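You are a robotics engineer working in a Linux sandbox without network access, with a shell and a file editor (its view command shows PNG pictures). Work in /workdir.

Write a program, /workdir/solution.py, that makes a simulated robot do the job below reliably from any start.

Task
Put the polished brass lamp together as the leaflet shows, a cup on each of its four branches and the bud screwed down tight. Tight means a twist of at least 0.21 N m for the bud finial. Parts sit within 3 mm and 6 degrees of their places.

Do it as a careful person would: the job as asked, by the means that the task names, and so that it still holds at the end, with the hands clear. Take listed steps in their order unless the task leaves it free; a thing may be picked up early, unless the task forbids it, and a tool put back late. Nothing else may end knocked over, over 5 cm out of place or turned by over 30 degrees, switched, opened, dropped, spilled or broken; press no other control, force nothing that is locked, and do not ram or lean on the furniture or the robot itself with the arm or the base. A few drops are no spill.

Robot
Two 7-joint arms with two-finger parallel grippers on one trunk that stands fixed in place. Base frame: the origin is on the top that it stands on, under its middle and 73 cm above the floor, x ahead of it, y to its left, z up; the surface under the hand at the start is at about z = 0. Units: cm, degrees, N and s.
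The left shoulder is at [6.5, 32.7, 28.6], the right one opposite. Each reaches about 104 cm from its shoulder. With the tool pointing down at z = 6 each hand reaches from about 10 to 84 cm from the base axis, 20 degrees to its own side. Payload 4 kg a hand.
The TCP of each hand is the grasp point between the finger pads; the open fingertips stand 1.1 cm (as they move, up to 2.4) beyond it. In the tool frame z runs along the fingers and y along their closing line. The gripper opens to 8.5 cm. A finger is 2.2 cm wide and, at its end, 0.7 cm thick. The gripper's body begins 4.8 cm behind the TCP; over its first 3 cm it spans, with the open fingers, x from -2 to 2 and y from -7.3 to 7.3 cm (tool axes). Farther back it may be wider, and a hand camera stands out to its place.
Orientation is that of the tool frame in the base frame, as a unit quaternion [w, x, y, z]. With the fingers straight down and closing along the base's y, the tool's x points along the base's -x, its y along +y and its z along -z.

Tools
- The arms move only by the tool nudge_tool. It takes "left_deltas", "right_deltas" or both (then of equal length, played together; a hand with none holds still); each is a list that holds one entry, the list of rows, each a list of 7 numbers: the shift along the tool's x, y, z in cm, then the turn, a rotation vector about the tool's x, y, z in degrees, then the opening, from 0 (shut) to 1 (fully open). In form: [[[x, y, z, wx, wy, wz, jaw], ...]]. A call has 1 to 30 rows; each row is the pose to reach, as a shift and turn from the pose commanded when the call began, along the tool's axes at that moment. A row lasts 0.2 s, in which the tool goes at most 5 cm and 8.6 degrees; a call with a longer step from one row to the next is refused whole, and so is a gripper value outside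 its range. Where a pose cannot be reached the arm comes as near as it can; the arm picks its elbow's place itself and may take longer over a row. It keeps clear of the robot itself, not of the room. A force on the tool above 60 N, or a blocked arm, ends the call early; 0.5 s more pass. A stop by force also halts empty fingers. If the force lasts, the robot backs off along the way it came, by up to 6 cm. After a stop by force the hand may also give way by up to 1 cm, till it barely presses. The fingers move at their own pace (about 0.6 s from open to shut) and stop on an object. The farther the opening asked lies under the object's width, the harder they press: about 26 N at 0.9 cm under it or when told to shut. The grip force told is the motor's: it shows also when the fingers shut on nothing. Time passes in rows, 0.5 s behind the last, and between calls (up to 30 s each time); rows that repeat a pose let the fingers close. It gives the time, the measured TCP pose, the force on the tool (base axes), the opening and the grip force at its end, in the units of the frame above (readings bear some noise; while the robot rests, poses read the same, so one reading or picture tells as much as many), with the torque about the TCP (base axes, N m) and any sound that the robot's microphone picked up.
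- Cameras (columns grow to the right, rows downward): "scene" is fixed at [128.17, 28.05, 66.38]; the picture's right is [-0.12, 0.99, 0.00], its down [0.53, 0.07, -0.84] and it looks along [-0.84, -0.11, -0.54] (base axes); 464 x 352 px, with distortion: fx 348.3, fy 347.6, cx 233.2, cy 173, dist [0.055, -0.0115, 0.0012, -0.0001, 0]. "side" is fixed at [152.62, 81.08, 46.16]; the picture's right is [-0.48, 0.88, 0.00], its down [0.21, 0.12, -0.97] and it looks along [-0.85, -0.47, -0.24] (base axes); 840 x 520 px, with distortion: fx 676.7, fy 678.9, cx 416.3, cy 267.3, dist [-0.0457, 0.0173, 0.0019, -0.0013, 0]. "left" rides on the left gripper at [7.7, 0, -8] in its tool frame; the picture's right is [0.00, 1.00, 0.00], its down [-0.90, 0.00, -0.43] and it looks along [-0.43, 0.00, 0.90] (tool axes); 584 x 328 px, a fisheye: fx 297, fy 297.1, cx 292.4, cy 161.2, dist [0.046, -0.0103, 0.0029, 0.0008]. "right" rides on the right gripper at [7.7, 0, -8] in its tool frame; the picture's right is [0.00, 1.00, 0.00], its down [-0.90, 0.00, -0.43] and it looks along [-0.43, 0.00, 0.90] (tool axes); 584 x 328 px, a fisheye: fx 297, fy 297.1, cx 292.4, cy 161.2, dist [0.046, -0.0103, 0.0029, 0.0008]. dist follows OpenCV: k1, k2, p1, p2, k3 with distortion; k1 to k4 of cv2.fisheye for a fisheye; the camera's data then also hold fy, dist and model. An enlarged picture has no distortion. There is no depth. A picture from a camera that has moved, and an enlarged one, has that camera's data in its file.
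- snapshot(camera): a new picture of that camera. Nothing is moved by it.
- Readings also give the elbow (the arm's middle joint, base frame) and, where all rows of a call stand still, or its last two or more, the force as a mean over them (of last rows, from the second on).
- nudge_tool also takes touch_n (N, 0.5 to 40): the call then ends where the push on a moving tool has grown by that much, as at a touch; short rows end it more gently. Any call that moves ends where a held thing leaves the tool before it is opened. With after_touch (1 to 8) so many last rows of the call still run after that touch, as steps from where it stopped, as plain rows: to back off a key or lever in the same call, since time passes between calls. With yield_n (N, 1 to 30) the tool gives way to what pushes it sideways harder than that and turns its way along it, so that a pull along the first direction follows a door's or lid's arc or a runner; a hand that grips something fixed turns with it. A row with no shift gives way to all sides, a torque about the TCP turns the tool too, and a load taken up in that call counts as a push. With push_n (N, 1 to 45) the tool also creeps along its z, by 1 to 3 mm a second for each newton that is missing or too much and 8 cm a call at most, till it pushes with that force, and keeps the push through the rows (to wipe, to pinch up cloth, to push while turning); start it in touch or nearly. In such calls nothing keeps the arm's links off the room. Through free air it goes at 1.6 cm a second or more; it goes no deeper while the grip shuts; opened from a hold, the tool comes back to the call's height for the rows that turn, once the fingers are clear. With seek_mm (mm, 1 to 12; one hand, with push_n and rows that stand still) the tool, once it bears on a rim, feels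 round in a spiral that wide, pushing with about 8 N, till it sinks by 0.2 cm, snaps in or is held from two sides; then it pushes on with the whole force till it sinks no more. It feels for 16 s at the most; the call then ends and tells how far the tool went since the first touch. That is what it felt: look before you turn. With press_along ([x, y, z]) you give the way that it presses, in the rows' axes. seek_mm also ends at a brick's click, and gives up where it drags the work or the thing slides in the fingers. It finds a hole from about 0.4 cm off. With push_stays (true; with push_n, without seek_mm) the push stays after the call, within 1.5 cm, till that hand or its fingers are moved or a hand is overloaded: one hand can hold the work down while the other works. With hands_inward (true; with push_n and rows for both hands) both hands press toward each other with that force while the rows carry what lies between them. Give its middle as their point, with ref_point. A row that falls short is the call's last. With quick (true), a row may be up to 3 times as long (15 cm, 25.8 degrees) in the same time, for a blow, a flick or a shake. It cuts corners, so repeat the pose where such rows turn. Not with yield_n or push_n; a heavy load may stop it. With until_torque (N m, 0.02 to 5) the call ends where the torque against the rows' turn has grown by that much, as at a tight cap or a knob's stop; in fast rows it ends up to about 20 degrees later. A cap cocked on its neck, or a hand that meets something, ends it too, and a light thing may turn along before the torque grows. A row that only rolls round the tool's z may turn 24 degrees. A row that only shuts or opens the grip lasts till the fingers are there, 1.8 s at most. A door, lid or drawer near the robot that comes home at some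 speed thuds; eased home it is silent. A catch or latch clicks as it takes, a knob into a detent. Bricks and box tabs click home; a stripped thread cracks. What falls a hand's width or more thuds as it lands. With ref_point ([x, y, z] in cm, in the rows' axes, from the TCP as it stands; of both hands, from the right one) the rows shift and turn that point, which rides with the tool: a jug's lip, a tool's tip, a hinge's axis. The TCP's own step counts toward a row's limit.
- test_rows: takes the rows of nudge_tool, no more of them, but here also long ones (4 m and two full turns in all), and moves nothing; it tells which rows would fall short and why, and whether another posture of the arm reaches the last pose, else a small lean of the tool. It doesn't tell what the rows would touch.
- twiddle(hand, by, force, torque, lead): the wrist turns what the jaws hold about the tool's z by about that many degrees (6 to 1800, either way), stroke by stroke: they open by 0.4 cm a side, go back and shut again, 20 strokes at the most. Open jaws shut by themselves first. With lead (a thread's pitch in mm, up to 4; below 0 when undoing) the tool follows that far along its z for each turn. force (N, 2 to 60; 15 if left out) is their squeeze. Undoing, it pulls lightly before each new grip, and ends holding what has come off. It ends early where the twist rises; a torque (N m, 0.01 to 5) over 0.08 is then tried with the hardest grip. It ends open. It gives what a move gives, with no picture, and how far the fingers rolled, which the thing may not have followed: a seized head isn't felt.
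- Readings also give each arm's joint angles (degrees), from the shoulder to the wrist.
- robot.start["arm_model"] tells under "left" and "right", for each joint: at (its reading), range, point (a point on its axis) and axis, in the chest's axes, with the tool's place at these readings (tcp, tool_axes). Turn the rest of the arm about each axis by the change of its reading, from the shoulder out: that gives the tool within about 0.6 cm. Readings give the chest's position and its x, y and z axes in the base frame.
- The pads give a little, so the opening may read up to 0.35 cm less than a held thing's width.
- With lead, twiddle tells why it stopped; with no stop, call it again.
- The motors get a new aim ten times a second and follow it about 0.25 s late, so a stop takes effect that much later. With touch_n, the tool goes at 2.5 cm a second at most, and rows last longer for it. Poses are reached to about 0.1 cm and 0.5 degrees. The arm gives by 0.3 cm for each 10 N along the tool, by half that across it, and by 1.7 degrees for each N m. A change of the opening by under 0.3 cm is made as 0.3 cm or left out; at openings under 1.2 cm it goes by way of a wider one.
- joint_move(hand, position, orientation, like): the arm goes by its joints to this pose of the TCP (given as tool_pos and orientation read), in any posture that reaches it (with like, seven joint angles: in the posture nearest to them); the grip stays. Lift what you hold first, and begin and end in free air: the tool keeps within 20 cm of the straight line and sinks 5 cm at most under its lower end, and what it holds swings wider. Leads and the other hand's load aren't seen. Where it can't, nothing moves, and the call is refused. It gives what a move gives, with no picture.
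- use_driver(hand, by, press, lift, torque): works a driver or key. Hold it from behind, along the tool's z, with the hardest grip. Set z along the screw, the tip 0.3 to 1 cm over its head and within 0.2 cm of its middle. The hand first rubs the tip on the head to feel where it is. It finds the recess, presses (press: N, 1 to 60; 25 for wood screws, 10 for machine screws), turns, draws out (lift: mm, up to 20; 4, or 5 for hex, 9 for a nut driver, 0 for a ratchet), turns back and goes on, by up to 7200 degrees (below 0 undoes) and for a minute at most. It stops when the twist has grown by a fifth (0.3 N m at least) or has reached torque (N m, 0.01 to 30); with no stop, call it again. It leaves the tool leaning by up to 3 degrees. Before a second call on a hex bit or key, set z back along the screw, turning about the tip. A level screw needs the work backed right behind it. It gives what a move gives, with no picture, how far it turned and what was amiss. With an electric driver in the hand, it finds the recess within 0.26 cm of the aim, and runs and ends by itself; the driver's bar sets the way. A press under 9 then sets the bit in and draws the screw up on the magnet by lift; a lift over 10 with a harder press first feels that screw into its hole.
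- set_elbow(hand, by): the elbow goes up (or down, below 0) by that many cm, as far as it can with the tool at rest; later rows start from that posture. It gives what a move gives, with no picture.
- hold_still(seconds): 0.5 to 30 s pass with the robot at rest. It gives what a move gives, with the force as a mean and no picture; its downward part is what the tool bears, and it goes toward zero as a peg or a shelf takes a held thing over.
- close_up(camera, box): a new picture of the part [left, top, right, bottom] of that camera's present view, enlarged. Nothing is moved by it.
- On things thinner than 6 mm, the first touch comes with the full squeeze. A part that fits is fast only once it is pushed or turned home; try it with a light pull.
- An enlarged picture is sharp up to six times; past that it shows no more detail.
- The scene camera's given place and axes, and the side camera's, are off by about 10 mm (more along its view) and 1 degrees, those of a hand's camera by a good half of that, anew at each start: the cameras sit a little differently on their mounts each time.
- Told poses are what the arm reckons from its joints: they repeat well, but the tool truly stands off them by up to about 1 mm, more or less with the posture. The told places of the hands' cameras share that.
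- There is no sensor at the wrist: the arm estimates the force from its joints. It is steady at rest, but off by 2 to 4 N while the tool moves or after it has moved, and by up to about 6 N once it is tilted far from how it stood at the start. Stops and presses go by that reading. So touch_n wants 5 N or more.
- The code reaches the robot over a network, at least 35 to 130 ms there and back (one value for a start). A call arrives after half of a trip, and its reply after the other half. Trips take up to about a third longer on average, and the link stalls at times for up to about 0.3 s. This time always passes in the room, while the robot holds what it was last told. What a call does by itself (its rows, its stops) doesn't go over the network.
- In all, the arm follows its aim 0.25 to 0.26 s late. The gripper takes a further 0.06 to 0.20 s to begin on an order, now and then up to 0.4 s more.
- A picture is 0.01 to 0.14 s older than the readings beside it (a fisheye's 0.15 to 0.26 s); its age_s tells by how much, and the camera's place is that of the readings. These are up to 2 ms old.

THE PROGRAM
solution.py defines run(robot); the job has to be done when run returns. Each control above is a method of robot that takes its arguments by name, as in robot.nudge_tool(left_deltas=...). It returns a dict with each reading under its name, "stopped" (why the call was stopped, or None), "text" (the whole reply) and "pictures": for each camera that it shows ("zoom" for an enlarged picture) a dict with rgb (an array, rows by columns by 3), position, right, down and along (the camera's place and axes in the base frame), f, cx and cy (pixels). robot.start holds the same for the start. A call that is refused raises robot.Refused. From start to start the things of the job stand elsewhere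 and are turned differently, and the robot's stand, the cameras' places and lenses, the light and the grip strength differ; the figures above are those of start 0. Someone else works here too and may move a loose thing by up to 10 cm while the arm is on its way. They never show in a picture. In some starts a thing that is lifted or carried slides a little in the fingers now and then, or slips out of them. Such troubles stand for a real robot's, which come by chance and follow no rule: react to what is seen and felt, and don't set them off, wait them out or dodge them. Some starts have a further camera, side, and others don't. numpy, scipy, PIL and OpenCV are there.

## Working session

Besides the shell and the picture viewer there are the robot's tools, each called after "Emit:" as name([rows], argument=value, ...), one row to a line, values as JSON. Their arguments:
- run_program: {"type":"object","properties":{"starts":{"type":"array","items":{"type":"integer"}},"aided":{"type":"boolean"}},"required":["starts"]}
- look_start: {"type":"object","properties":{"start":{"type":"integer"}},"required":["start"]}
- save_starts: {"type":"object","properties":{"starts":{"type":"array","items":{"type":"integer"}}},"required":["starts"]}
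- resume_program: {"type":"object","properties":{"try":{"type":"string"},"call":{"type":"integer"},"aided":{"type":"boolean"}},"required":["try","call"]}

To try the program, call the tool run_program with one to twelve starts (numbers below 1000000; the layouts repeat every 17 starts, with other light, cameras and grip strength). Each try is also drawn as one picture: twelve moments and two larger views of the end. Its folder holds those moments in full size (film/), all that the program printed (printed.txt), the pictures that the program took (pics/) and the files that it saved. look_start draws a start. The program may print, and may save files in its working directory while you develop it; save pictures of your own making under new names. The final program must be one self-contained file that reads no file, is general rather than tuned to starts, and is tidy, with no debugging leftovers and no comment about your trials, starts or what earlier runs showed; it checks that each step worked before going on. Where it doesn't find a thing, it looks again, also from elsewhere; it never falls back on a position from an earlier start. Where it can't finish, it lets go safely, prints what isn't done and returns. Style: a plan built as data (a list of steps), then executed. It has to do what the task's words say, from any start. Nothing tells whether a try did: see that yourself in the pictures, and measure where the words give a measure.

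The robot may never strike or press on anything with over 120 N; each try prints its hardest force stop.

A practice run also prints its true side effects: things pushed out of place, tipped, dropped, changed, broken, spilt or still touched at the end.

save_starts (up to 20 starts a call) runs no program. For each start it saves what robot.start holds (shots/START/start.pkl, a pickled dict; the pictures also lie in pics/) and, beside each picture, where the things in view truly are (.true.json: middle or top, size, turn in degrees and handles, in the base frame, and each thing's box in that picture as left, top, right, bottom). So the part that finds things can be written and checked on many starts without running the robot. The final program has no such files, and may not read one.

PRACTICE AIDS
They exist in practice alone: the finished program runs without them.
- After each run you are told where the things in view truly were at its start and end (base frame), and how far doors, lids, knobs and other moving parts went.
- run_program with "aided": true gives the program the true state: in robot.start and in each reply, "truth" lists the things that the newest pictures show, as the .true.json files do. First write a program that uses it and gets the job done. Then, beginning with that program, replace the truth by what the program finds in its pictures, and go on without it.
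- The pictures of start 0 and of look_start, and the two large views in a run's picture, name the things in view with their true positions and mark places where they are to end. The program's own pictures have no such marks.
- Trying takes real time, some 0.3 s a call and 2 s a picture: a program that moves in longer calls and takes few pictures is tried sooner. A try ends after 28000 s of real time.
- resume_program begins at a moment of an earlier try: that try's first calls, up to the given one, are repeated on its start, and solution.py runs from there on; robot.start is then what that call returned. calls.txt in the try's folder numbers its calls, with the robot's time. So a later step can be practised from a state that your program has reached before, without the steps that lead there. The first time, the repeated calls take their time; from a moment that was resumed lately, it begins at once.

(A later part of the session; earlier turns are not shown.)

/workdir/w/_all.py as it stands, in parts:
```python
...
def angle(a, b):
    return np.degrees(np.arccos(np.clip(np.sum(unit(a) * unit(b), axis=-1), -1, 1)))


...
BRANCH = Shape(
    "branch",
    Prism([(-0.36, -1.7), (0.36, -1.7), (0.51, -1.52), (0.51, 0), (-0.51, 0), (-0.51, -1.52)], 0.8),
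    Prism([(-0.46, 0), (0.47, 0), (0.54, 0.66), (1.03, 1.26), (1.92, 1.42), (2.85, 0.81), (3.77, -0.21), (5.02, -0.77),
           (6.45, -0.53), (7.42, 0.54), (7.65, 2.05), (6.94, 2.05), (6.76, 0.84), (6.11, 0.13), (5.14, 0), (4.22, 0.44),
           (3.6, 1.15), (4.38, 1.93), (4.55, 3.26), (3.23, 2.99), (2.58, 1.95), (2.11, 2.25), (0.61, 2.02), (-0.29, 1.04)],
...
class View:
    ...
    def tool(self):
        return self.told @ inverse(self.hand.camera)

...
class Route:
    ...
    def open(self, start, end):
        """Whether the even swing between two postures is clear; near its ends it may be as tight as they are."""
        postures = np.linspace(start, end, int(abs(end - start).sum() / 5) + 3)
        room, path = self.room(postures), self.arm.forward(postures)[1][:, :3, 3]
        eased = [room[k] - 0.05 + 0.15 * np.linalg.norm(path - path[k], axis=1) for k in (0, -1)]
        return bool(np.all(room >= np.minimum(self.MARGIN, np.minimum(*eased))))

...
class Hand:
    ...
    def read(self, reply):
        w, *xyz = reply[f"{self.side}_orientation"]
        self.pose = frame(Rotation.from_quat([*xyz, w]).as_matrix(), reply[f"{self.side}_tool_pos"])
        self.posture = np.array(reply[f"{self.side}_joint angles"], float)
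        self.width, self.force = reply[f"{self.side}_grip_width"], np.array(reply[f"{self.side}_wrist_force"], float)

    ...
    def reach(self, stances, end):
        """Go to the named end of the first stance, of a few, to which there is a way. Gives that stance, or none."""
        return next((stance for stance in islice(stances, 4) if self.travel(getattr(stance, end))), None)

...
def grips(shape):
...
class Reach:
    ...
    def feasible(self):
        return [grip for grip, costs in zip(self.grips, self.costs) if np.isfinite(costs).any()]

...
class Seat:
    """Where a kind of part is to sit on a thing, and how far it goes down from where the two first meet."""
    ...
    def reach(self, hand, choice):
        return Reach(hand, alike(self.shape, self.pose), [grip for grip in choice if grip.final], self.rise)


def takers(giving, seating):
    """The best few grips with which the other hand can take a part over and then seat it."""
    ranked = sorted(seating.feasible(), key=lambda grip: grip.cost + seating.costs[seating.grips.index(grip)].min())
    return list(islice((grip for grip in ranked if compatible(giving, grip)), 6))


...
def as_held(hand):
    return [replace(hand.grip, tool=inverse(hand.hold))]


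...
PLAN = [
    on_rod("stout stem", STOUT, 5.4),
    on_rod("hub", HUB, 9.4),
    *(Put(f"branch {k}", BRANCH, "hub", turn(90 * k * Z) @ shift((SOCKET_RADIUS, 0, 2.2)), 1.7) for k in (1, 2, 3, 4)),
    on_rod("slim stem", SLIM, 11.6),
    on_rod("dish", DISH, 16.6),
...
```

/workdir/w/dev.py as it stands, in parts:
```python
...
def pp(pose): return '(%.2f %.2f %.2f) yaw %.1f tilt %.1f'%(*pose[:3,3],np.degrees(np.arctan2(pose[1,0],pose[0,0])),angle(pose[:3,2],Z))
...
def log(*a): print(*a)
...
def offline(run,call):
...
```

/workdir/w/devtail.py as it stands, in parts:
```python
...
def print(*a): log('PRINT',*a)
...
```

```bash
cd /workdir; cat src/k_skills.py src/l_job.py
```

```text
# --------------------------------------------------------------------------------------------------- skills

# The leeway of a part on the table, in the other hand or on the lamp, in the own fingers, and of what takes a part.
LAID, ALOFT, PINCHED = (0.6, 0.6, 0.15, 3, 3, 12), (0.3, 0.3, 0.3, 4, 4, 4), (0.4, 0.05, 0.4, 1.5, 8, 1.5)
TAKING = {FOOT: (0.2, 0.2, 0.03, 0.2, 0.2, 1), HUB: (0.2, 0.2, 0.05, 0.5, 0.5, 6), BRANCH: (0.3, 0.3, 0.1, 1, 1, 3)}
HOME = 0.2      # the height above its seat up to which a part counts as home


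def glance(hand, thing):
    return hand.look(thing.middle, 2 * thing.shape.radius + 3)


def locate(thing, views, leeway, reaches=COARSE):
    """The pose near the expected one at which the views show a thing, or none."""
    hand = views[-1].hand
    screens = hand.scene.things(thing, *hand.scene.fixtures)
    if hand.other.held is thing:
        screens.append(Thing(fingers(round(hand.other.width, 1)), hand.other.pose))
    pose, support = fit(views, thing.shape, thing.pose, leeway, reaches, screens)
    log('      locate', thing.shape.name, untwist(inverse(thing.pose) @ pose).round(2), 'support %.2f' % support, 'brass %.2f' % brass_share(views[-1], thing.shape, pose, screens), pose[:3, 3], 'v', views[-1].n)  #DEV
    return pose if support > SEEN else None


def follow(thing, views, leeway, reaches=COARSE, doubted=None):
    """Correct where a thing is; if the views do not show it there, it (or what it is part of) has to be looked for."""
    pose = locate(thing, views, leeway, reaches)
    if pose is None:
        (doubted or thing).sure = False
        raise Trouble(f"the {thing.shape.name} is not where it was")
    thing.move(pose)


def measure(hand):
    """Find out how the held part sits in the fingers, also if it has slid."""
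    part, view = hand.held, glance(hand, hand.held)

    def attempt(x, z, swing):
        start = hand.pose @ twist((x, 0, z, 0, swing, 0)) @ hand.hold
        return fit([view], part.shape, start, PINCHED, COARSE, axes=hand.pose[:3, :3])

    pose, support = attempt(0, 0, 0)
    if support < 0.33 or not close(pose, part.pose, 0.35, 5):
        pose, support = max([(pose, support), *(attempt(*slid) for slid in product((0, 0.7, -0.7), (0, 0.7, -0.7), (0, 14, -14)))],
                            key=lambda entry: entry[1])
    log('      measure', part.shape.name, untwist(inverse(hand.pose) @ pose @ inverse(hand.hold)).round(2), 'support %.2f' % support, pose[:3, 3], 'v', view.n)  #DEV
    if support < SEEN:
        raise Trouble(f"the {part.shape.name} is not seen in the fingers")
    part.pose, hand.hold = pose, inverse(hand.pose) @ pose


def come_in(stance, part, leeway):
    """From behind a part, look and bring the open fingers around it. Gives the part's pose in them."""
    hand, views, tool = stance.hand, [], inverse(part.pose) @ stance.contact
    for back in (3.5, 2.5):
        views.append(glance(hand, part))
        follow(part, views, leeway)
        if leeway is LAID:
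            part.pose = hand.scene.rested(part.shape, part.pose)
        if not close(part.pose @ tool, stance.contact, 0.6, 8):
            hand.slide(stance.contact @ shift(-BACK * Z))
            raise Trouble(f"the {part.shape.name} has shifted")
        hand.slide(part.pose @ tool @ shift(-back * Z))
    if not hand.slide(part.pose @ tool, 0.3, touch_n=8):
        part.sure = False
        hand.slide(hand.aim @ shift(-BACK * Z), 1.5)
        raise Trouble(f"the fingers met something on their way to the {part.shape.name}")
    return inverse(tool)


def grasp(stance, part, leeway):
    hand, hold = stance.hand, come_in(stance, part, leeway)
    hand.set_fingers(0)
    hand.grip = stance.grip
    if abs(hand.width - stance.grip.width) > min(0.45, stance.grip.width / 2):
        part.sure = False
        release(hand)
        raise Trouble(f"the fingers missed the {part.shape.name}")
    hand.held, hand.hold = part, hold


def release(hand):
    """Let go and draw back along the fingers."""
    hand.held = None
    hand.set_fingers(hand.grip.opening)
    hand.slide(hand.aim @ shift(-BACK * Z), 1.5)


def get_behind(stance):
    stance.hand.other.park()
    stance.hand.set_fingers(stance.grip.opening)
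    if not stance.hand.travel(stance.outer):
        raise Trouble(f"the {stance.hand.side} arm has no way to its grip")


def take(stance, part):
    get_behind(stance)
    grasp(stance, part, LAID)
    stance.hand.slide(shift(RISE * Z) @ stance.hand.aim, 1.0)
    measure(stance.hand)


def at_lamp(hands, part, choice):
    """The best stance for one of these grips on a part that is on the lamp."""
    options = [stance for hand in hands
               for stance in islice(Reach(hand, alike(part.shape, part.pose), choice, 0, part).nearest(), 1)]
    if not options:
        raise Trouble(f"the {part.shape.name} cannot be gripped on the lamp")
    return min(options, key=lambda stance: stance.cost)


def as_held(hand):
    return [replace(hand.grip, tool=inverse(hand.hold))]


def lower(hand, goal, marks, touch=6, wiggle=0):
    """Lead the held part straight down past a pose till it touches, slowly about the marked heights above it."""
    height, poses = (hand.held.pose - goal)[2, 3], []
    while height > -0.8:
        height -= 0.1 if any(-0.9 < height - mark < 0.6 for mark in marks) else 0.45
        sway = turn(wiggle * bearing(60 * len(poses), 90))
        poses.append(shift(height * Z) @ goal @ sway @ inverse(hand.hold))
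    hand.glide(poses, touch_n=touch)


def set_down(hand, ways):
    """Leave the held part in a free place, in one of these ways of resting. Tells whether there was one."""
    part, (poses, costs) = hand.held, rests(hand.scene, hand.held, ways)
    stance = len(poses) and hand.reach(Reach(hand, poses, as_held(hand), RISE).nearest(costs), "upper")
    if not stance:
        return False
    measure(hand)
    hand.slide(shift(2 * Z) @ stance.pose @ inverse(hand.hold))
    lower(hand, stance.pose, [0])
    release(hand)
    follow(part, [glance(hand, part)], LAID)
    return True


def hand_over(giver, seat):
    """Pass the held part to the other hand, in a grip that suits the seat. Tells whether there was a way."""
    taker, part = giver.other, giver.held
    for posture, stance in islice(meetings(giver, seat), 3):
        taker.park()
        if giver.travel(posture):
            measure(giver)
            giver.slide(stance.pose @ inverse(giver.hold))
            taker.set_fingers(stance.grip.opening)
            if taker.travel(stance.outer):
                grasp(stance, part, ALOFT)
                release(giver)
                giver.park()
                measure(taker)
                return True
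    return False


def sight(hand, seat, reaches):
    """Correct the seat's place, and the held part's, by a look at both."""
    view = hand.look(apply(seat.pose, seat.depth * Z), 11)
    follow(seat.base, [view], TAKING[seat.base.shape], reaches, hand.scene.lamp[0])
    measure(hand)


def present(hand, seat):
    """Carry the held part to just above its seat. Tells whether the grip allows it."""
    part, foot, seating = hand.held, hand.scene.lamp[0], seat.reach(hand, as_held(hand))
    square_to_post = np.cos(4 * np.radians(angle(seating.poses[:, :3, 0], foot.pose[:3, 3] * (1, 1, 0)))) + 1
    hand.other.park()
    if not hand.reach(seating.nearest(3 * square_to_post * (part.shape is HUB)), "upper"):
        return False
    follow(foot, [hand.look(apply(foot.pose, 8 * Z), 24)], FLAT, WIDE[2:] + NEAR)
    sight(hand, seat, COARSE)
    if not Reach(hand, [seat.matched(part.pose)], as_held(hand), seat.rise).feasible():
        raise Trouble(f"the {part.shape.name} or the lamp has shifted")
    hand.slide(shift((seat.depth + 1.8) * Z) @ seat.matched(part.pose) @ inverse(hand.hold))
    sight(hand, seat, NEAR)
    return True


def insert(hand, seat):
    """Lower the held part home from above its seat, feeling for the way in if it stands on the rim."""
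    part, goal = hand.held, seat.matched(hand.held.pose)

    def height():
        return seat.offset(part.pose)[1]

    for aside in (0 * X, *(0.22 * bearing(azimuth, 90) for azimuth in (0, 180, 60, 240, 120, 300))):
        if height() > seat.depth - 0.2:
            hand.settle(shift(aside + (seat.depth + 0.7) * Z) @ goal)
            lower(hand, shift(aside) @ goal, [seat.depth, 0])
            log('      short %.2f' % height())  #DEV
    for touch, wiggle, enough in ((12, 0, 0.1), (12, 1, HOME), (20, 1.5, HOME)):
        if enough < height() < seat.depth - 0.2:
            lower(hand, goal, [height(), 0], touch, wiggle)
            log('      pushed %.2f' % height())  #DEV
        if not wiggle or height() > HOME:
            measure(hand)
    if not (-0.4 < height() < HOME and seat.offset(part.pose)[0] < 0.35):
        hand.slide(shift((seat.rise - height()) * Z) @ hand.aim, 0.5)
        raise Trouble(f"the {part.shape.name} did not go home")


def screw_down(hands, bud, torque):
    """Turn the bud from above till it holds the torque."""
    upright = [grip for grip in grips(BUD) if grip.tool[2, 2] < -0.999 and abs(grip.tool[0, 3]) < 0.1 and grip.width > 3]
    stance = at_lamp(hands, bud, upright)
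    hand, robot = stance.hand, stance.hand.robot
    get_behind(stance)
    come_in(stance, bud, ALOFT)
    hand.grip = stance.grip
    log('CALLS', robot.n); hook(hand, bud)  #DEV
    for _ in range(3):
        reply = robot.twiddle(hand=hand.side, by=1800, force=20, torque=torque, lead=1.5)
        hand.read(reply)
        hand.aim, hand.settled = hand.pose, False
        log('      twiddle', {k: v for k, v in reply.items() if not k.startswith(('left', 'right', 'chest', 'text'))})  #DEV
        if reply.get("fingers rolled", 0) < 1750:
            break
    hook2(hand, bud)  #DEV
    release(hand)
    return hand


# ------------------------------------------------------------------------------------------------------ job

@dataclass
class Put:
    """Put a part on what an earlier step put in place: at this pose in its frame, from so high above it."""
    name: str
    shape: Shape
    on: str
    at: np.ndarray
    depth: float

    def advance(self, job):
        """Do the next thing that the step needs. Tells whether it is done."""
        seat = Seat(self.shape, job.built[self.on], self.at, self.depth)
        hand = next((hand for hand in job.hands if hand.held), None)
        part = None if hand else job.fallen_onto(seat)
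        if part:
            if seat.offset(part.pose)[1] < HOME:
                return job.adopt(self.name, part, seat)
            stance = at_lamp(job.hands, part, [grip for grip in grips(self.shape) if grip.final])
            get_behind(stance)
            grasp(stance, part, ALOFT)
            hand = stance.hand
        else:
            job.clear_up_doubts()
            if not hand:
                return job.fetch(seat)
            if hand.held.shape is not self.shape or not present(hand, seat):
                return job.regrip(hand, seat)
        part = hand.held
        insert(hand, seat)
        release(hand)
        follow(part, [glance(hand, part)], (0.1, 0.1, 0.1, 1, 1, 6), NEAR)
        return job.adopt(self.name, part, seat)


@dataclass
class Tighten:
    """Screw down what an earlier step put on the rod, to this height and with this torque in N m."""
    name: str
    part: str
    height: float
    torque: float

    def advance(self, job):
        bud, foot = job.built[self.part], job.built["foot"]
        job.clear_up_doubts()
        hand = screw_down(job.hands, bud, self.torque)
        bud.pose = foot.pose @ shift(self.height * Z)
        follow(bud, [glance(hand, bud)], ALOFT)
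        views = inspect(job.hands, apply(foot.pose, 14 * Z), (35, 50))
        follow(foot, views, FLAT)
        follow(bud, views, ALOFT)
        foot.sure = follow_crown(views, job.scene, range(-40, 48, 8))
        return True


def on_rod(name, shape, height):
    return Put(name, shape, "foot", shift(height * Z), FOOT.height - height)


PLAN = [
    on_rod("stout stem", STOUT, 5.4),
    on_rod("hub", HUB, 9.4),
    *(Put(f"branch {k}", BRANCH, "hub", turn(90 * k * Z) @ shift((SOCKET_RADIUS, 0, 2.2)), 1.7) for k in (1, 2, 3, 4)),
    on_rod("slim stem", SLIM, 11.6),
    on_rod("dish", DISH, 16.6),
    on_rod("bud", BUD, 19.75),
    Tighten("tightening the bud", "bud", 19.0, 0.3),
    *(Put(f"cup {k}", CUP, f"branch {k}", shift(PIN), 1.0) for k in (1, 2, 3, 4))]


class Job:
    """The hands, what is known of the table, and how far the lamp has got."""

    def __init__(self, robot):
        self.scene = Scene()
        self.hands = left, right = Hand(robot, "left", self.scene), Hand(robot, "right", self.scene)
        left.other, right.other = right, left
        self.built, self.failed = {}, []

    def survey(self):
        find_loose(self.hands, KIT, get_bearings(self.hands))
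        self.built["foot"] = self.scene.lamp[0]

    def missing(self):
        """The kinds of the parts that are neither on the lamp nor in a hand."""
        kinds = list(KIT)
        for part in self.scene.lamp[1:] + [hand.held for hand in self.hands if hand.held]:
            kinds.remove(part.shape)
        return kinds

    def clear_up_doubts(self):
        """Look for the lamp and for loose parts that were not where they should be, or not seen well."""
        scene, searched = self.scene, False
        if not scene.lamp[0].sure:
            find_lamp(self.hands)
        scene.floor = 8
        for _ in KIT:
            doubtful = [part for part in scene.loose if not part.sure and all(part is not hand.held for hand in self.hands)]
            if doubtful and not review(self.hands, doubtful[0].middle):
                doubtful[0].sure = True
                if not searched:
                    find_loose(self.hands, self.missing())
                searched = True
        scene.floor = GRAZE

    def fallen_onto(self, seat):
        """The part, if one has left the fingers above this seat and is now seen on it."""
        for part in self.scene.loose:
            if part.shape is seat.shape and not part.sure and seat.offset(part.pose)[0] < 1.5:
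                views = inspect(self.hands, apply(seat.pose, seat.shape.middle), (35, 50))
                for height in np.arange(0, min(seat.depth, 1.7), 0.6):
                    trial = Thing(part.shape, shift(height * Z) @ seat.matched(part.pose))
                    pose = locate(trial, views, (0.1, 0.1, 0.4, 2, 2, 10))
                    if pose is not None:
                        part.pose, part.sure = pose, True
                        return part
        return None

    def fetch(self, seat):
        parts = [part for part in self.scene.loose if part.shape is seat.shape]
        if not parts:
            find_loose(self.hands, self.missing())
            raise Trouble(f"no {seat.shape.name} was seen")
        option = choose(self.hands, parts, seat, self.failed)
        if not option:
            raise Trouble(f"no {seat.shape.name} can be gripped")
        part, stance = option
        log('   take', stance.hand.side, _pp(part.pose), 'lean %.0f' % angle(stance.grip.tool[:3, 2], -Z), 'w', stance.grip.width, 'cost %.1f' % stance.cost, 'tool', stance.contact[:3, 2])  #DEV
        self.failed.append(stance.contact)
        take(stance, part)
        self.failed.pop()

    def regrip(self, hand, seat):
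        """Get rid of a grip that does not suit the seat."""
        shape = hand.held.shape
        if not (shape is seat.shape is BRANCH and hand_over(hand, seat)
                or any(set_down(hand, [way]) for way in resting(shape)[:2])):
            raise Trouble(f"there is no place for the {shape.name}")

    def adopt(self, name, part, seat):
        log('   seated', untwist(inverse(seat.matched(part.pose)) @ part.pose).round(2))  #DEV
        part.pose = seat.matched(part.pose)
        self.scene.loose.remove(part)
        self.scene.lamp.append(part)
        seat.base.riders.append(part)
        self.built[name] = part
        return True

    def do(self, step):
        for _ in range(14):
            _checkpoint(self)  #DEV
            try:
                if step.advance(self):
                    return
            except (Trouble, self.hands[0].robot.Refused) as trouble:
                print(f"{step.name}: {trouble}")
                log('TROUBLE', trouble)  #DEV
        raise Trouble("too many attempts")

    def withdraw(self):
        """Put down what is still held, and take the hands away."""
        for hand in self.hands:
            try:
                if hand.held:
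                    any(set_down(hand, [way]) for way in resting(hand.held.shape))
                hand.park()
            except (Trouble, hand.robot.Refused) as trouble:
                print(trouble)


def run(robot):
    job, left = Job(robot), list(PLAN)
    try:
        job.survey()
        while left:
            job.do(left[0])
            left.pop(0)
        print("The lamp is put together.")
    except (Trouble, robot.Refused) as trouble:
        print(f"Giving up: {trouble}. Not done: {', '.join(step.name for step in left)}.")
    job.withdraw()
```

```bash
cd /workdir; cat w/devtail.py w/resume.sh w/tr.sh w/smoke.py; cat w/dev.py; cat w/t25.py; ls runs | tail -30
```

```text
# ---- development logging (not part of the final program)
import pickle as _pk, time as _tm
np.set_printoptions(suppress=True, linewidth=200, precision=2)
_F=open('trace.txt','w',buffering=1)
def log(*a): _F.write(' '.join(map(str,a))+'\n')
_LOG=[]; _T0=_tm.time(); TAG=['']
_vi=View.__init__
def _vinit(self,picture,hand):
    _vi(self,picture,hand); self.n=len(_LOG)
    _LOG.append(dict({k:v for k,v in picture.items() if k!='rgb'},png=cv2.imencode('.jpg',picture['rgb'][:,:,::-1],[cv2.IMWRITE_JPEG_QUALITY,98,cv2.IMWRITE_JPEG_SAMPLING_FACTOR,cv2.IMWRITE_JPEG_SAMPLING_FACTOR_444])[1],side=hand.side,w=hand.width,T=hand.pose,q=hand.posture,camera=hand.camera,mount=hand.mount,tag=TAG[0],
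        things=[(t.shape.name,t.pose) for t in hand.scene.things()],held=hand.held and (hand.held.shape.name,hand.hold)))
View.__init__=_vinit
def _save(): _pk.dump(_LOG,open('log.pkl','wb'))
def _pp(p): return '(%.2f %.2f %.2f) z[%.2f %.2f %.2f] x[%.2f %.2f %.2f]'%(*p[:3,3],*p[:3,2],*p[:3,0])
class _Robot:
    def __init__(s,r): s._r=r; s.start=r.start; s.Refused=r.Refused; s.n=0
    def __getattr__(s,name):
        f=getattr(s._r,name)
        def g(**kw):
            s.n+=1
            try: r=f(**kw)
            except Exception as e:
                log('   #%d'%s.n,name,'REFUSED',e,{k:np.round(v,1).tolist() if isinstance(v,list) and name=='joint_move' else '' for k,v in kw.items()}); raise
            if name not in('close_up','snapshot','hold_still','test_rows'):
                side=kw.get('hand') or ('left' if 'left_deltas' in kw else 'right'); o={k:v for k,v in kw.items() if k not in('hand','position','orientation','like') and 'deltas' not in k}
                extra=np.round(kw[side+'_deltas'][0][-1],2).tolist() if name=='nudge_tool' else ''
                if name=='joint_move': extra='q %s dq %.0f'%(np.round(r[side+'_joint angles']).astype(int).tolist(),abs(np.array(r[side+'_joint angles'])-kw['like']).max())
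                known=('clock','left','right','chest'); rest=' | '.join(l for l in r['text'].split('\n') if l and not l.startswith(known))
                log('   #%d %.0fs/%.0f'%(s.n,r['clock'],_tm.time()-_T0),name[:5],side[0],extra,o or '','->',r[side+'_tool_pos'],'F',r[side+'_wrist_force'],'w',r[side+'_grip_width'],rest.replace('the commanded pose now lies on the row\'s line, as far along as the tool got','').replace('the force on the tool changed by as much as was asked','TOUCH')[:500])
            s.last=r; return r
        return g
_SH={s.name:s for s in (FOOT,STOUT,HUB,SLIM,DISH,BUD,CUP,BRANCH,LEAFLET,PARTS_BOARD,BRANCH_BOARD)}
_CK={}; _RESUME=None
def _checkpoint(job):
    sc=job.scene; allt=sc.fixtures+sc.lamp+sc.loose; ix=lambda t: None if t is None else allt.index(t)
    gi=lambda h: h.held and grips(h.held.shape).index(h.grip)
    st=dict(things=[(t.shape.name,t.pose,t.berth,[ix(r) for r in t.riders],t.sure) for t in allt],counts=(len(sc.fixtures),len(sc.lamp)),table=sc.table.corners,floor=sc.floor,
        built={k:ix(t) for k,t in job.built.items()},failed=job.failed,
        hands=[dict(lens={k:v for k,v in h.lens.items() if k!='rgb'},size=h.lens['rgb'].shape,held=ix(h.held),grip=gi(h),**{k:getattr(h,k) for k in ('camera','mount','aim','opening','hold','posture')}) for h in job.hands])
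    n=job.hands[0].robot.n; _CK[n]=st; log('CHECKPOINT',n); _pk.dump(_CK,open('ckpt.pkl','wb'))
def _restore(robot,st):
    robot.start=dict(robot.start,pictures={s:dict(h['lens'],rgb=np.zeros(h['size'],np.uint8)) for s,h in zip(('left','right'),st['hands'])})
    job=Job(robot); sc=job.scene; allt=[Thing(_SH[n],p,b,[],su) for n,p,b,r,su in st['things']]
    for t,e in zip(allt,st['things']): t.riders=[allt[k] for k in e[3]]
    a,b=st['counts']; sc.fixtures,sc.lamp,sc.loose=allt[:a],allt[a:a+b],allt[a+b:]; sc.table=Outline(st['table']); sc.floor=st['floor']
    job.built={k:allt[i] for k,i in st['built'].items()}; job.failed=st['failed']
    for h,d in zip(job.hands,st['hands']):
        for k in ('camera','mount','aim','opening','hold'): setattr(h,k,d[k])
        if d['held'] is not None: h.held=allt[d['held']]; h.grip=grips(h.held.shape)[d['grip']]
    return job
def _job(robot):
    robot=_Robot(robot)
    if _RESUME is None: return robot,Job(robot)
    import base64
    n,st=_pk.loads(base64.b64decode(_RESUME)); robot.n=n
    r=robot._r.hold_still(seconds=.5); robot.n+=1; robot.start=r
    return robot,_restore(robot,st)
def brass_share(view, shape, pose, screens):
    eye=view.pose[:3,3]; pts=apply(pose,shape.skin[::4]); at=view.pixels(pts); keep=view.holds(at,2)
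    for sh,p in [(view.fingers[0],view.pose@view.fingers[1]),*((t.shape,t.pose) for t in screens)]:
        b=inverse(p); keep[keep]=~sh.hides(apply(b,pts[keep]),apply(b,eye),.05)
    return view.sample(at[keep][None])[...,3].mean()/255 if keep.any() else 0
def hook(*a): pass
def hook2(*a): pass
import traceback
def print(*a): log('PRINT',*a)
_DONE=[]
def devrun(robot,first=0,last=99):
    robot,job=_job(robot)
    try:
        if not job.built: TAG[0]='survey'; job.survey(); log('found',[(p.shape.name,p.middle.round(1).tolist(),round(angle(p.pose[:3,2],Z)),p.sure) for p in job.scene.loose])
        for step in PLAN[first:last]:
            if step.name in job.built or isinstance(step,Tighten) and 'cup 1' in job.built: continue
            TAG[0]=step.name; log('STEP',step.name); job.do(step); _save()
        log('ALL DONE')
    except Exception:
        log(traceback.format_exc()[-1500:])
    try: job.withdraw()
    except Exception: log(traceback.format_exc()[-1500:])
    _save(); log('real',_tm.time()-_T0,'cpu',_tm.process_time())
#!/bin/bash
# resume.sh experiment run call
cd /workdir; w/build.sh $1
python - <<PY
import pickle,base64
ck=pickle.load(open('runs/$2/ckpt.pkl','rb')); print(list(ck))
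open('solution.py','a').write('\n_RESUME=%r\n'%base64.b64encode(pickle.dumps(($3,ck[$3]))))
PY
#!/bin/bash
# tr.sh run: the outline of a trace
grep -aE '^(STEP|TROUBLE|ALL|real|   take|   seated|      (short|pushed|twiddle|lamp|crown)|Trace|[A-Za-z<_>.]*(Error|Trouble)|PRINT Giv)|REFUSED' /workdir/runs/$1/trace.txt | sed -E 's/ z\[[^]]*\] x\[[^]]*\]//; s/ tool \[.*//; s/ +/ /g' | cut -c1-${2:-110} | tr '\n' '|' | sed 's/|STEP/\nSTEP/g'; echo
# runs solution.py against a kinematic mock with blank pictures: catches errors in the first calls and undefined names
import pickle, runpy, numpy as np, os, sys, ast, builtins, symtable
os.makedirs('/tmp/smoke',exist_ok=True); os.chdir('/tmp/smoke'); src=open('/workdir/solution.py').read()
G=runpy.run_path('/workdir/solution.py')
def walk(t):
    for s in t.get_symbols():
        if s.is_global() and s.is_referenced() and s.get_name() not in G and not hasattr(builtins,s.get_name()): print('UNDEFINED',s.get_name(),'in',t.get_name())
    for c in t.get_children(): walk(c)
walk(symtable.symtable(src,'s','exec'))
class R:
    class Refused(Exception): pass
    start=pickle.load(open('/workdir/shots/0/start.pkl','rb'))
    def __getattr__(s,name):
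        def f(**k):
            p=s.start['pictures']['left']
            return dict(s.start,stopped=None,text='',pictures={'zoom':p})
        return f
G['run'](R())
if os.path.exists('trace.txt'): os.system('tail -7 trace.txt | cut -c1-150')
import sys, pickle, time, glob, json, os
os.chdir('/workdir')
_src=''.join(open(f).read() for f in sorted(glob.glob('/workdir/src/[a-z]_*.py')))
open('/workdir/w/_all.py','w').write(_src); exec(compile(_src,'/workdir/w/_all.py','exec'))
np.set_printoptions(suppress=True,linewidth=200,precision=3)
class Stub:
    def __init__(s,camera,width=8.5): s.camera=camera; s.mount=np.eye(4); s.width=width
def mkview(p,hand):
    hand.width=p['w']; v=View(p,hand); v.p=p; return v
def oldlog(n):
    L=pickle.load(open(f'/workdir/runs/009_start{n}/log.pkl','rb')); S=[p for p in L if p['tag']=='station']
    hands={p['side']:Stub(inverse(p['T'])@told_camera(p)) for p in S}
    return [mkview(stitched([S[k+j] for j in (0,3,4,7,1,2,5,6)]),hands[S[k]['side']]) for k in range(0,len(S),8)],hands
def pp(pose): return '(%.2f %.2f %.2f) yaw %.1f tilt %.1f'%(*pose[:3,3],np.degrees(np.arctan2(pose[1,0],pose[0,0])),angle(pose[:3,2],Z))
def draw(view,items,scale=1,crop=None,im=None):
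    if im is None: im=view.rgb[:,:,::-1].copy()
    box=(0,0,*view.size)
    if crop:
        sh,pose=items[0]; c=view.pixels(apply(pose,sh.middle)); r=crop*view.f/apply(inverse(view.pose)@pose,sh.middle)[2]; box=(c[0]-r,c[1]-r,2*r,2*r)
    k=scale/box[2] if scale>10 else scale
    M=np.array([[k,0,-box[0]*k],[0,k,-box[1]*k]],float); im=cv2.warpAffine(im,M,(int(round(box[2]*k)),int(round(box[3]*k))),flags=cv2.INTER_CUBIC)
    for sh,pose in items:
        pr=Probe(view,sh,inverse(view.pose)@pose,.12,[view.fingers])
        if not pr.count: continue
        pl,tr=pr.match(np.zeros(pr.count),.03)
        for a,t in zip(pr.at,tr): cv2.circle(im,tuple(np.int32((a-box[:2])*k*16)),14,(0,255,0) if t>.2 else (255,0,255),-1,cv2.LINE_AA,4)
    return im
def tile(ims,cols,name='w/m.png'):
    h=max(i.shape[0] for i in ims); w=max(i.shape[1] for i in ims)
    ims=[cv2.copyMakeBorder(i,0,h-i.shape[0],0,w-i.shape[1],0) for i in ims]; ims+=[ims[0]*0]*(-len(ims)%cols)
    cv2.imwrite(name,np.vstack([np.hstack(ims[k:k+cols]) for k in range(0,len(ims),cols)]))
def calib(views,things,hands,rounds=((1.5,1,.6),COARSE)):
    # things: [(shape,pose,leeway)]
    for reaches in rounds:
        def sights(x):
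            x=x.reshape(-1,6); m={h:h.mount@twist(y) for h,y in zip(hands,x)}; P=[p@twist(y) for (s,p,l),y in zip(things,x[len(hands):])]
            return [(v,s,inverse(v.told@m[v.hand])@P[k],()) for k,(s,p,l) in enumerate(things) for v in views if v.holds(v.pixels(apply(p,s.middle)),-100)]
        x,sup=adjust(sights,[1,1,1,1.5,1.5,1.5]*len(hands)+[a for t in things for a in t[2]],reaches); x=x.reshape(-1,6)
        for h,y in zip(hands,x): h.mount=h.mount@twist(y)
        things=[(s,p@twist(y),l) for (s,p,l),y in zip(things,x[len(hands):])]
    return things,sup
def reshape(sightings,piece,reach=.2):
    # least-squares shifts of a piece's corners; sightings: (view,shape,pose)
    O=piece.profile if isinstance(piece,Lathe) else piece.section; n=len(O.corners); rows=[];rhs=[];ws=[]
    for v,sh,pose in sightings:
        rel=inverse(v.pose)@pose; pr=Probe(v,sh,rel,reach,[v.fingers])
        if not pr.count: continue
        pl,tr=pr.match(np.zeros(pr.count),reach*.4); P=apply(piece.back,pr.points)
        if isinstance(piece,Lathe): q=np.c_[np.hypot(P[:,0],P[:,1]),P[:,2]]; e1=unit(P*[1,1,0]); ok=np.ones(len(P),bool)
        else: q=P[:,[0,2]]; e1=P*0+X; ok=abs(P[:,1])<piece.half+1e-6
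        s=np.clip(np.einsum('nkj,kj->nk',q[:,None]-O.corners,O.sides)/np.maximum((O.sides**2).sum(1),1e-9),0,1); d=np.linalg.norm(q[:,None]-O.corners-s[...,None]*O.sides,axis=2)
        k=d.argmin(1); s=s[np.arange(len(k)),k]; ok&=d.min(1)<1e-3
        def J(e): return np.sum((v.project(apply(rel,pr.points+1e-3*e@piece.pose[:3,:3].T))-pr.at)*pr.across,1)*pr.pixel/1e-3
        j1,j2,j3=J(e1),J(P*0+Z),J(np.sign(P[:,1:2])*Y)
        for i in np.flatnonzero(ok):
            r=np.zeros(2*n+1); r[2*k[i]:2*k[i]+2]+=(1-s[i])*np.array([j1[i],j2[i]]); k2=(k[i]+1)%n; r[2*k2:2*k2+2]+=s[i]*np.array([j1[i],j2[i]])
            if isinstance(piece,Prism): r[-1]=j3[i]
            rows.append(r); rhs.append(pl[i]); ws.append(tr[i]/(tr[i]+.25))
    Jm,b,w=map(np.array,(rows,rhs,ws)); x=np.zeros(2*n+1)
    for it in range(15):
        ww=w/(1+((Jm@x-b)/.025)**2); N=(Jm.T*ww)@Jm; x=np.linalg.solve(N+np.eye(2*n+1)*.5,Jm.T@(ww*b))
    for c,d,m in zip(O.corners,x[:-1].reshape(-1,2),np.diag(N)[:-1].reshape(-1,2)): print('  ',c,'->',(c+d).round(3),m.round())
    if isinstance(piece,Prism): print('   thickness',2*(piece.half+x[-1]))
    return O.corners+x[:-1].reshape(-1,2)

def truth(n):
    out={}
    for f in sorted(glob.glob(f'/workdir/shots/{n}/pics/*.true.json')):
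        for x in json.load(open(f))['things']: out[x['name'],tuple(x['centre'])]=x
    return list(out.values())
import types
def fake(n):
    s=pickle.load(open(f'/workdir/shots/{n}/start.pkl','rb')); rb=types.SimpleNamespace(start=s); sc=Scene(); L,R=Hand(rb,'left',sc),Hand(rb,'right',sc); L.other,R.other=R,L
    return sc,L,R
def teleport(h,q): h.posture=q; h.aim=h.pose=h.arm.forward(q)[1]
SHAPES={s.name:s for s in (FOOT,STOUT,HUB,SLIM,DISH,BUD,CUP,BRANCH,LEAFLET,PARTS_BOARD,BRANCH_BOARD,POST,ARM_BASE)}
def readlog(d): return pickle.load(open(f'/workdir/runs/{d}/log.pkl','rb'))
def logview(p,hand=None):
    if hand is None: hand=Stub(p['camera']); hand.mount=p['mount']; hand.side=p['side']
    return mkview(dict(p,rgb=cv2.imdecode(p['png'],1)[:,:,::-1].copy()),hand)
def surveylog(d):
    L=readlog(d); hands={p['side']:Stub(p['camera']) for p in L}
    return [logview(p,hands[p['side']]) for p in L if p['tag'] in('station','foot')],hands
def calibrated(n):
    C=pickle.load(open('w/cal11.pkl','rb'))[n]; V,hands=surveylog(f'011_start{n}')
    for s,h in hands.items(): h.mount=C[0][s]; h.side=s
    return V,hands,[Thing(SHAPES[k],p) for k,p in C[1]]
DBG=lambda *a: None
TN={'stout lamp stem':STOUT,'branch hub':HUB,'slim lamp stem':SLIM,'crown dish':DISH,'lamp branch':BRANCH,'wick cup':CUP,'bud finial':BUD}
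def scene_of(V,F):
    sc=Scene(); pl=Overhead(V[:6]); [pl.clear(f) for f in F]; sc.table=pl.table(); sc.lamp=F[:1]; sc.fixtures=F[1:]; sc.floor=.12; return sc
def compare(n,P):
    out=[]; left=list(P)
    for x in truth(n):
        if x['name'] in TN:
            c=[p for p in left if p.shape is TN[x['name']]]
            if not c: out.append('MISSING '+x['name']+str(x['centre'])); continue
            p=min(c,key=lambda p:np.linalg.norm(p.middle-x['centre'])); d=np.linalg.norm(p.middle-x['centre']); dt=angle(p.pose[:3,2],Z)-x['tilt']
            if d<3: left.remove(p)
            if d>.4 or abs(dt)>6: out.append('%s %s d %.1f tilt %.0f/%d'%(x['name'],x['centre'],d,dt+x['tilt'],x['tilt']))
    return out+['EXTRA %s %s'%(p.shape.name,p.middle.round(1)) for p in left]
def world(n):
    sc,L,R=fake(n); C=pickle.load(open('w/cal11.pkl','rb'))[n]; F=[Thing(SHAPES[k],p) for k,p in C[1]]
    F[1].berth=.3; F[2].berth=F[3].berth=GRAZE; sc.lamp=F[:1]; sc.fixtures=F[1:]; sc.floor=GRAZE
    sc.loose=[Thing(SHAPES[k],sc.rested(SHAPES[k],p)) for k,p in pickle.load(open(f'w/parts{n}.pkl','rb'))]
    for h in (L,R): teleport(h,h.home)
    return sc,L,R
def log(*a): print(*a)
def _pp(p): return '(%.2f %.2f %.2f) z[%.2f %.2f %.2f] x[%.2f %.2f %.2f]'%(*p[:3,3],*p[:3,2],*p[:3,0])
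def offline(run,call):
    # the job at a checkpoint, with the arms where the trace last had them
    import re
    g=globals(); src=open('/workdir/w/devtail.py').read(); exec(src[src.index('_SH='):src.index('def _job')],g)
    st=pickle.load(open(f'runs/{run}/ckpt.pkl','rb'))[call]; rb=types.SimpleNamespace(start=pickle.load(open('shots/0/start.pkl','rb')),Refused=KeyError,n=0)
    job=_restore(rb,st)
    for h,d in zip(job.hands,st['hands']):
        q=[l for l in open(f'runs/{run}/trace.txt') if re.match(r'   #\d+ \S+ joint '+h.side[0],l) and int(l.split()[0][1:])<=call][-1]
        q=np.array(eval(re.search(r'q (\[.*?\])',q).group(1)),float); o,s=h.arm.solve(h.aim[None]); h.posture=d.get('posture',o[0][abs(o[0]-q).sum(1).argmin()]); h.pose=h.aim; h.width=h.grip.width if h.held else h.opening
    return job
exec(open('/workdir/w/dev.py').read())
# dry run of the whole plan with ideal motion
class Sim:
    Refused=KeyError
def simtravel(self,posture):
    stops=Route(self.arm,self.spheres(),self.obstacles(),self.scene.floor).find(self.posture,posture,[])
    for s in stops:
        T[0]+=abs(s-self.posture).max()/21+1.2; teleport(self,s)
        if self.held: self.held.pose=self.pose@self.hold
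    if not stops: OUT.append('NOWAY')
    return bool(stops)
def simglide(self,poses,**o):
    if o.get('touch_n')==6: poses=[shift(.85*Z)@poses[-1]]
    for p in poses:
        q,st=self.arm.solve(p[None]); d=abs(q[0]-self.posture).sum(1)+np.where(np.isfinite(st[0]),0,30); self.posture=q[0][d.argmin()]
    self.aim=self.pose=poses[-1]; T[0]+=.2*len(poses)+.5
    if self.held: self.held.pose=self.pose@self.hold
    return True
def simfingers(self,o): self.opening=o; self.width=o or LASTW[0]
Hand.travel=simtravel; Hand.glide=simglide; Hand.set_fingers=simfingers; Hand.look=lambda *a: None
follow=lambda *a: True; _checkpoint=hook=hook2=lambda *a: None; inspect=lambda *a: []; follow_crown=lambda *a: True; measure=lambda h: None; LASTW=[0]; T=[0]; OUT=[]; log=lambda *a: None
_g=grasp
def grasp(stance,part,l):
    LASTW[0]=stance.grip.width; OUT.append('%s%.0f/%.1f(%.0f)'%(stance.hand.side[0],angle(stance.grip.tool[:3,2],-Z),stance.grip.width,stance.cost)); _g(stance,part,l)
def twiddle(**k): return {}
Hand.read0=Hand.read
def simread(self,r):
    if r: self.read0(r)
Hand.read=simread
def dry(n,sc,L,R):
    L.robot.twiddle=twiddle; L.robot.Refused=KeyError; L.robot.n=0
    job=Job.__new__(Job); job.scene=sc; job.hands=(L,R); job.built={'foot':sc.lamp[0]}; job.failed=[]; T[0]=0; OUT.clear(); t=time.time()
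    for step in PLAN:
        OUT.append('| '+step.name[:3])
        for k in range(7):
            try:
                if step.advance(job): break
            except Trouble as e: OUT.append('TROUBLE %s'%e)
        else: OUT.append('FAILED'); break
    print(n,'cpu %.0f robot %.0f'%(time.time()-t,T[0]),' '.join(OUT),flush=True); return job
for n in map(int,sys.argv[1:]):
    sc,L,R=world(n); V,_,F=calibrated(n); sc.table=scene_of(V,F).table; del V
    dry(n,sc,L,R)
008_start8
009_start10
009_start13
009_start14
011_start0
011_start1
011_start10
011_start13
011_start14
011_start2
011_start3
011_start4
011_start5
011_start7
011_start8
011_start9
012_start8
013_start11
013_start12
013_start15
013_start16
013_start6
014_start0
014_start6
014_start8
015_start6
016_start20
016_start25
017_start20
017_start25
```

```bash
cd /workdir; for r in 015_start6 017_start20 017_start25; do echo == $r; w/tr.sh $r | cut -c1-700; python -c "
import pickle
try: print(list(pickle.load(open('runs/$r/ckpt.pkl','rb'))))
except Exception as e: print(e)"; done; tail -22 runs/015_start6/trace.txt | cut -c1-260
```

```text
== 015_start6
 take left (36.69 -24.16 0.80) lean 0 w 3.05 cost 2.9| short 0.77|real 1175.1353497505188 cpu 6.793536848|
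[322, 326, 335]
== 017_start20
STEP stout stem| take left (38.13 37.42 0.80) lean 50 w 4.25 cost 1.8| short 0.03| seated [-0.04 0.04 -0.01 0.07 0.03 0. ]
STEP hub| take left (43.05 28.48 0.80) lean 40 w 5.8 cost 3.3| short 10.18| pushed 9.48| pushed 6.51| pushed -0.43|TROUBLE the hub did not go home| short 8.73| pushed 0.02| seated [ 0.03 -0.03 -0.04 0.13 0.15 0. ]
STEP branch 1| take left (12.93 -18.19 2.57) lean 20 w 0.7 cost 9.8|TROUBLE there is no place for the branch|TROUBLE there is no place for the branch|TROUBLE there is no place for the branch|TROUBLE there is no place for the branch|TROUBLE there is no place for the branch|TROUBLE there is no place for the branch|TROUBLE there is no place for the branch|TROUBLE there is no place for the branch|TROUBLE there is no place for the branch|TROUBLE there is no place for the branch|TROUBLE there is no place for the branch|TROUBLE there is no place for the branch|TROUBLE there is no place for the branch|Traceback (most recent call last):|<run_path>.Trouble: too many attempts|real 599.7580170631409 cpu
[67, 106, 124, 137, 160, 179, 193]
== 017_start25
STEP stout stem| take right (40.03 -35.93 0.80) lean 50 w 4.25 cost 1.7| short -0.05| seated [ 0.01 0.04 -0.02 0.03 -0.09 0. ]
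STEP hub| take right (31.01 -35.98 0.80) lean 40 w 5.8 cost 3.4| short 10.64| short 10.73| short -0.07| seated [-0.06 -0.11 -0.04 -0.21 0.34 -0. ]
STEP branch 1| take right (30.64 20.36 2.55) lean 20 w 0.7 cost 2.5| short 0.06| seated [ 0.11 0.06 0.05 0.42 0.59 -0.71]
STEP branch 2| take right (24.66 0.73 2.51) lean 20 w 0.7 cost 2.3| short -0.14| seated [ 0.01 0.02 0.02 -0.14 0.34 -0.32]
STEP branch 3| take right (11.81 21.46 0.79) lean 75 w 1.02 cost 11.5|TROUBLE the hub is not where it was| lamp support 0.39 (35.30 -18.33 0.01)| crown [ 0.01 0.04 0. 0. -0. -2.04] support 0.40 v 79|TROUBLE the hub is not where it was| lamp support 0.44 (35.39 -18.25 0.01)| crown [ 0.05 0.06 0. 0. -0. -1.07] support 0.37 v 88|TROUBLE the hub is not where it was| lamp support 0.43 (35.43 -18.24 0.02)| crown [ 0.07 0.08 0. 0. -0. -0.54] support 0.40 v 97| short 1.58| short 1.58| short 0.48| pushed -0.23| seated [ 0.06 -0.02 -0.01 0.01 0.94 0.21]
STEP branch 4| take right (14.25 6.15 1.23) lean 90 w 5.18 cost 11.6| #440 joint_move REFUSED it found no way there; nothing moved {'hand': '', 'position': [36.4, -22.8, 28.2], 'o|TROUBLE the hub is not where it was| lamp support 0.41 (35.41 -18.27 0.02)| crown [ 0.05 0.07 0. 0. -0. -0.14] support 0.40 v 120|TROUBLE the hub is not where it was| lamp support 0.40 (35.44 -18.25 0.03)| crown [ 0.06 0.03 0. 0. -0. -0.21] support 0.39 v 129|TROUBLE the hub is not where it was| lamp support 0.41 (35.44 -18.25 0.03)| crown [ 0.08 0.03 0. 0. -0. -0.04] support 0.40 v 138|TROUBLE the hub is not where it was| lamp support 0.41 (35.42 -18.26 0.04)| crown [ 0.05 0.07 0. 0. -0. -0.11] support 0.40 v 147|
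[66, 114, 132, 146, 173, 186, 205, 218, 235, 248, 269, 277, 314, 350, 403, 419, 439, 449, 486, 522, 558, 594, 630, 666, 702, 738, 774, 810]
CHECKPOINT 335
   #336 505s/797 twidd l  {'by': 360, 'force': 20, 'torque': 0.3, 'lead': 1.5} -> [19.87, 4.99, 22.82] F [-1.7, -0.5, 0.0] w 4.61 fingers rolled: 360.0 | strokes: 3
torque [0.1, -0.46, -0.12]
      follow bud [ 0.38 -0.2   0.15 -0.07 -0.78  0.01] support 0.35 (19.86 5.01 19.70) z[-0.02 -0.01 1.00] x[0.70 0.72 0.02] v 14
      follow branch [-0.09 -0.01  0.01  0.25  0.09  0.01] support 0.54 (18.23 6.00 11.65) z[-0.01 0.00 1.00] x[-0.84 0.54 -0.01] v 15
   #340 541s/896 twidd l  {'by': 360, 'force': 20, 'torque': 0.3, 'lead': 1.5} -> [19.8, 4.92, 22.72] F [-1.0, 0.9, 0.3] w 4.67 fingers rolled: 360.0 | strokes: 4
torque [-0.07, -0.21, 0.07]
      follow bud [ 0.48 -0.23  0.12 -0.2  -0.58  0.  ] support 0.35 (19.89 5.00 19.57) z[-0.02 -0.01 1.00] x[0.69 0.72 0.02] v 16
      follow branch [-0.03 -0.01  0.    0.06  0.05  0.04] support 0.56 (18.26 5.99 11.65) z[-0.01 0.01 1.00] x[-0.84 0.54 -0.01] v 17
   #344 575s/984 twidd l  {'by': 360, 'force': 20, 'torque': 0.3, 'lead': 1.5} -> [19.79, 4.94, 22.54] F [-1.0, 0.3, 0.9] w 4.64 fingers rolled: 360.0 | strokes: 4
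torque [-0.06, -0.19, -0.1]
      follow bud [ 0.45 -0.22  0.15  0.08 -0.02  0.01] support 0.37 (19.87 5.01 19.42) z[-0.01 -0.01 1.00] x[0.70 0.72 0.02] v 18
      follow branch [ 0.02  0.02  0.02  0.    0.05 -0.05] support 0.56 (18.23 5.99 11.67) z[-0.01 0.01 1.00] x[-0.84 0.54 -0.02] v 19
   #348 609s/1069 twidd l  {'by': 360, 'force': 20, 'torque': 0.3, 'lead': 1.5} -> [19.82, 4.91, 22.44] F [-1.9, 0.7, -0.3] w 4.51 fingers rolled: 360.0 | strokes: 4
torque [-0.23, -0.29, -0.12]
      follow bud [ 0.47 -0.24  0.09 -0.71  0.03 -0.05] support 0.38 (19.89 5.00 19.26) z[-0.01 -0.01 1.00] x[0.70 0.72 0.01] v 20
      follow branch [-0.01 -0.01  0.    0.02  0.04  0.02] support 0.56 (18.25 5.99 11.67) z[-0.01 0.01 1.00] x[-0.84 0.54 -0.02] v 21
   #352 643s/1172 twidd l  {'by': 360, 'force': 20, 'torque': 0.3, 'lead': 1.5} -> [19.84, 4.91, 22.42] F [-1.1, 0.0, -0.8] w 4.48 fingers rolled: 360.0 | strokes: 4
torque [-0.09, -0.18, -0.07]
      follow bud [ 0.44 -0.26  0.02 -1.39  0.18 -0.1 ] support 0.39 (19.89 5.00 19.17) z[-0.01 -0.00 1.00] x[0.70 0.71 0.01] v 22
      follow branch [0.   0.   0.01 0.03 0.   0.01] support 0.56 (18.24 5.99 11.67) z[-0.01 0.01 1.00] x[-0.84 0.54 -0.02] v 23
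real 1175.1353497505188 cpu 6.793536848
```

```bash
cd /workdir; python - <<'E'
import numpy, pickle, cv2; print(numpy.__version__)
L=pickle.load(open('runs/017_start25/log.pkl','rb'))
for p in L[14:40:3]: print(p['tag'],cv2.imdecode(p['png'],1).shape,round(p['f']))
E
cat > w/t30.py <<'E'
exec(open('/workdir/w/dev.py').read())
job=offline('017_start20',193); L,R=job.hands
seat=Seat(BRANCH,job.built['hub'],PLAN[2].at,1.7)
print(pp(seat.pose), pp(job.scene.lamp[0].pose), [ (t.shape.name,pp(t.pose)) for t in job.scene.fixtures])
g=L.grip; print(g.width,g.opening,g.tool.round(2),L.hold.round(2))
for h in (L,R):
    s=seat.reach(h,grips(BRANCH)); f=s.feasible()
    print(h.side,len(f),sorted({(round(angle(x.tool[:3,2],-Z)*np.sign(-x.tool[0,2])),x.opening) for x in f}),'own',g in f, 'takers',len(takers(g,s)))
    print(len(seat.reach(h,as_held(L)).feasible()))
E
OMP_NUM_THREADS=1 python w/t30.py; grep -a -A14 'STEP branch 1' runs/017_start20/trace.txt | cut -c1-200
```

```text
2.3.5
stout stem (584, 584, 3) 520
stout stem (584, 584, 3) 518
stout stem (584, 584, 3) 518
stout stem (584, 584, 3) 519
stout stem (584, 584, 3) 717
stout stem (584, 584, 3) 706
stout stem (584, 584, 3) 702
hub (584, 584, 3) 924
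hub (584, 584, 3) 678
(30.43 15.56 11.60) yaw 149.6 tilt 0.0 (32.05 14.66 -0.00) yaw -0.4 tilt 0.2 [('leaflet', '(40.41 48.79 0.01) yaw 134.8 tilt 0.0'), ('parts board', '(52.66 32.18 -0.00) yaw 45.0 tilt 0.0'), ('branch board', '(19.51 -11.65 0.00) yaw -45.4 tilt 0.0')]
0.7 1.4 [[-0.94  0.    0.34  2.97]
 [ 0.    1.    0.    0.  ]
 [-0.34  0.   -0.94  2.77]
 [ 0.    0.    0.    1.  ]] [[-0.93  0.   -0.36  3.69]
 [ 0.    1.    0.   -0.04]
 [ 0.36 -0.   -0.93  1.45]
 [ 0.    0.    0.    1.  ]]
left 136 [(-20, 1.4), (-20, 2.3), (0, 1.4), (0, 2.3), (10, 1.4), (10, 2.3)] own True takers 0
0
right 160 [(-20, 1.4), (-20, 2.3), (0, 1.4), (0, 2.3), (10, 1.4), (10, 2.3), (20, 1.4), (20, 2.3)] own True takers 0
0
STEP branch 1
CHECKPOINT 179
   take left (12.93 -18.19 2.57) z[-0.25 -0.19 0.95] x[-0.76 -0.57 -0.32] lean 20 w 0.7 cost 9.8 tool [-0.02 -0.01 -1.  ]
   #180 308s/523 nudge l [0.0, 0.0, 0.0, 0.0, 0.0, 0.0, 0.16]  -> [35.14, 20.1, 17.9] F [1.2, 1.6, 1.2] w 1.36 
   #181 311s/527 joint l q [34, 7, -5, 89, -17, 63, -76] dq 6  -> [37.57, -3.59, 39.72] F [1.7, 2.5, -0.4] w 1.36 
   #182 314s/530 joint l q [85, 40, 1, 84, -2, 55, -120] dq 1  -> [10.13, -20.29, 12.2] F [1.4, 1.3, 0.7] w 1.36 
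      locate branch [-0.01 -0.02 -0.01  0.28 -1.12  0.06] support 0.54 brass 0.97 [ 12.94 -18.17   2.56] v 49
   #185 316s/534 nudge l [0.12, -0.04, 4.47, -0.28, -1.12, 0.03, 0.16]  -> [10.12, -20.29, 7.73] F [1.8, 0.9, 0.7] w 1.36 
      locate branch [-0.04  0.02  0.07 -0.22  0.26 -0.18] support 0.51 brass 0.98 [ 12.96 -18.17   2.61] v 50
   #188 318s/537 nudge l [-0.0, 0.03, 1.02, 0.27, 0.26, 0.09, 0.16]  -> [10.12, -20.34, 6.79] F [0.5, 2.1, 2.2] w 1.36 
   #189 321s/539 nudge l [0.0, 0.0, 2.5, 0.0, 0.0, 0.0, 0.16] {'touch_n': 8} -> [10.01, -20.4, 4.24] F [1.1, 0.8, 3.0] w 1.36 
   #190 322s/542 nudge l [0.0, 0.0, 0.0, 0.0, 0.0, 0.0, 0.0]  -> [10.02, -20.4, 4.23] F [1.1, -1.6, 2.8] w 0.8 
   #191 324s/546 nudge l [-0.27, -0.01, -6.99, 0.0, 0.0, 0.0, 0.0]  -> [10.02, -20.36, 11.28] F [1.4, 0.0, -0.3] w 0.8 
      measure branch [-0.08 -0.03 -0.04 -0.    1.41 -0.15] support 0.54 [ 12.91 -18.17   9.65] v 51
CHECKPOINT 193
```

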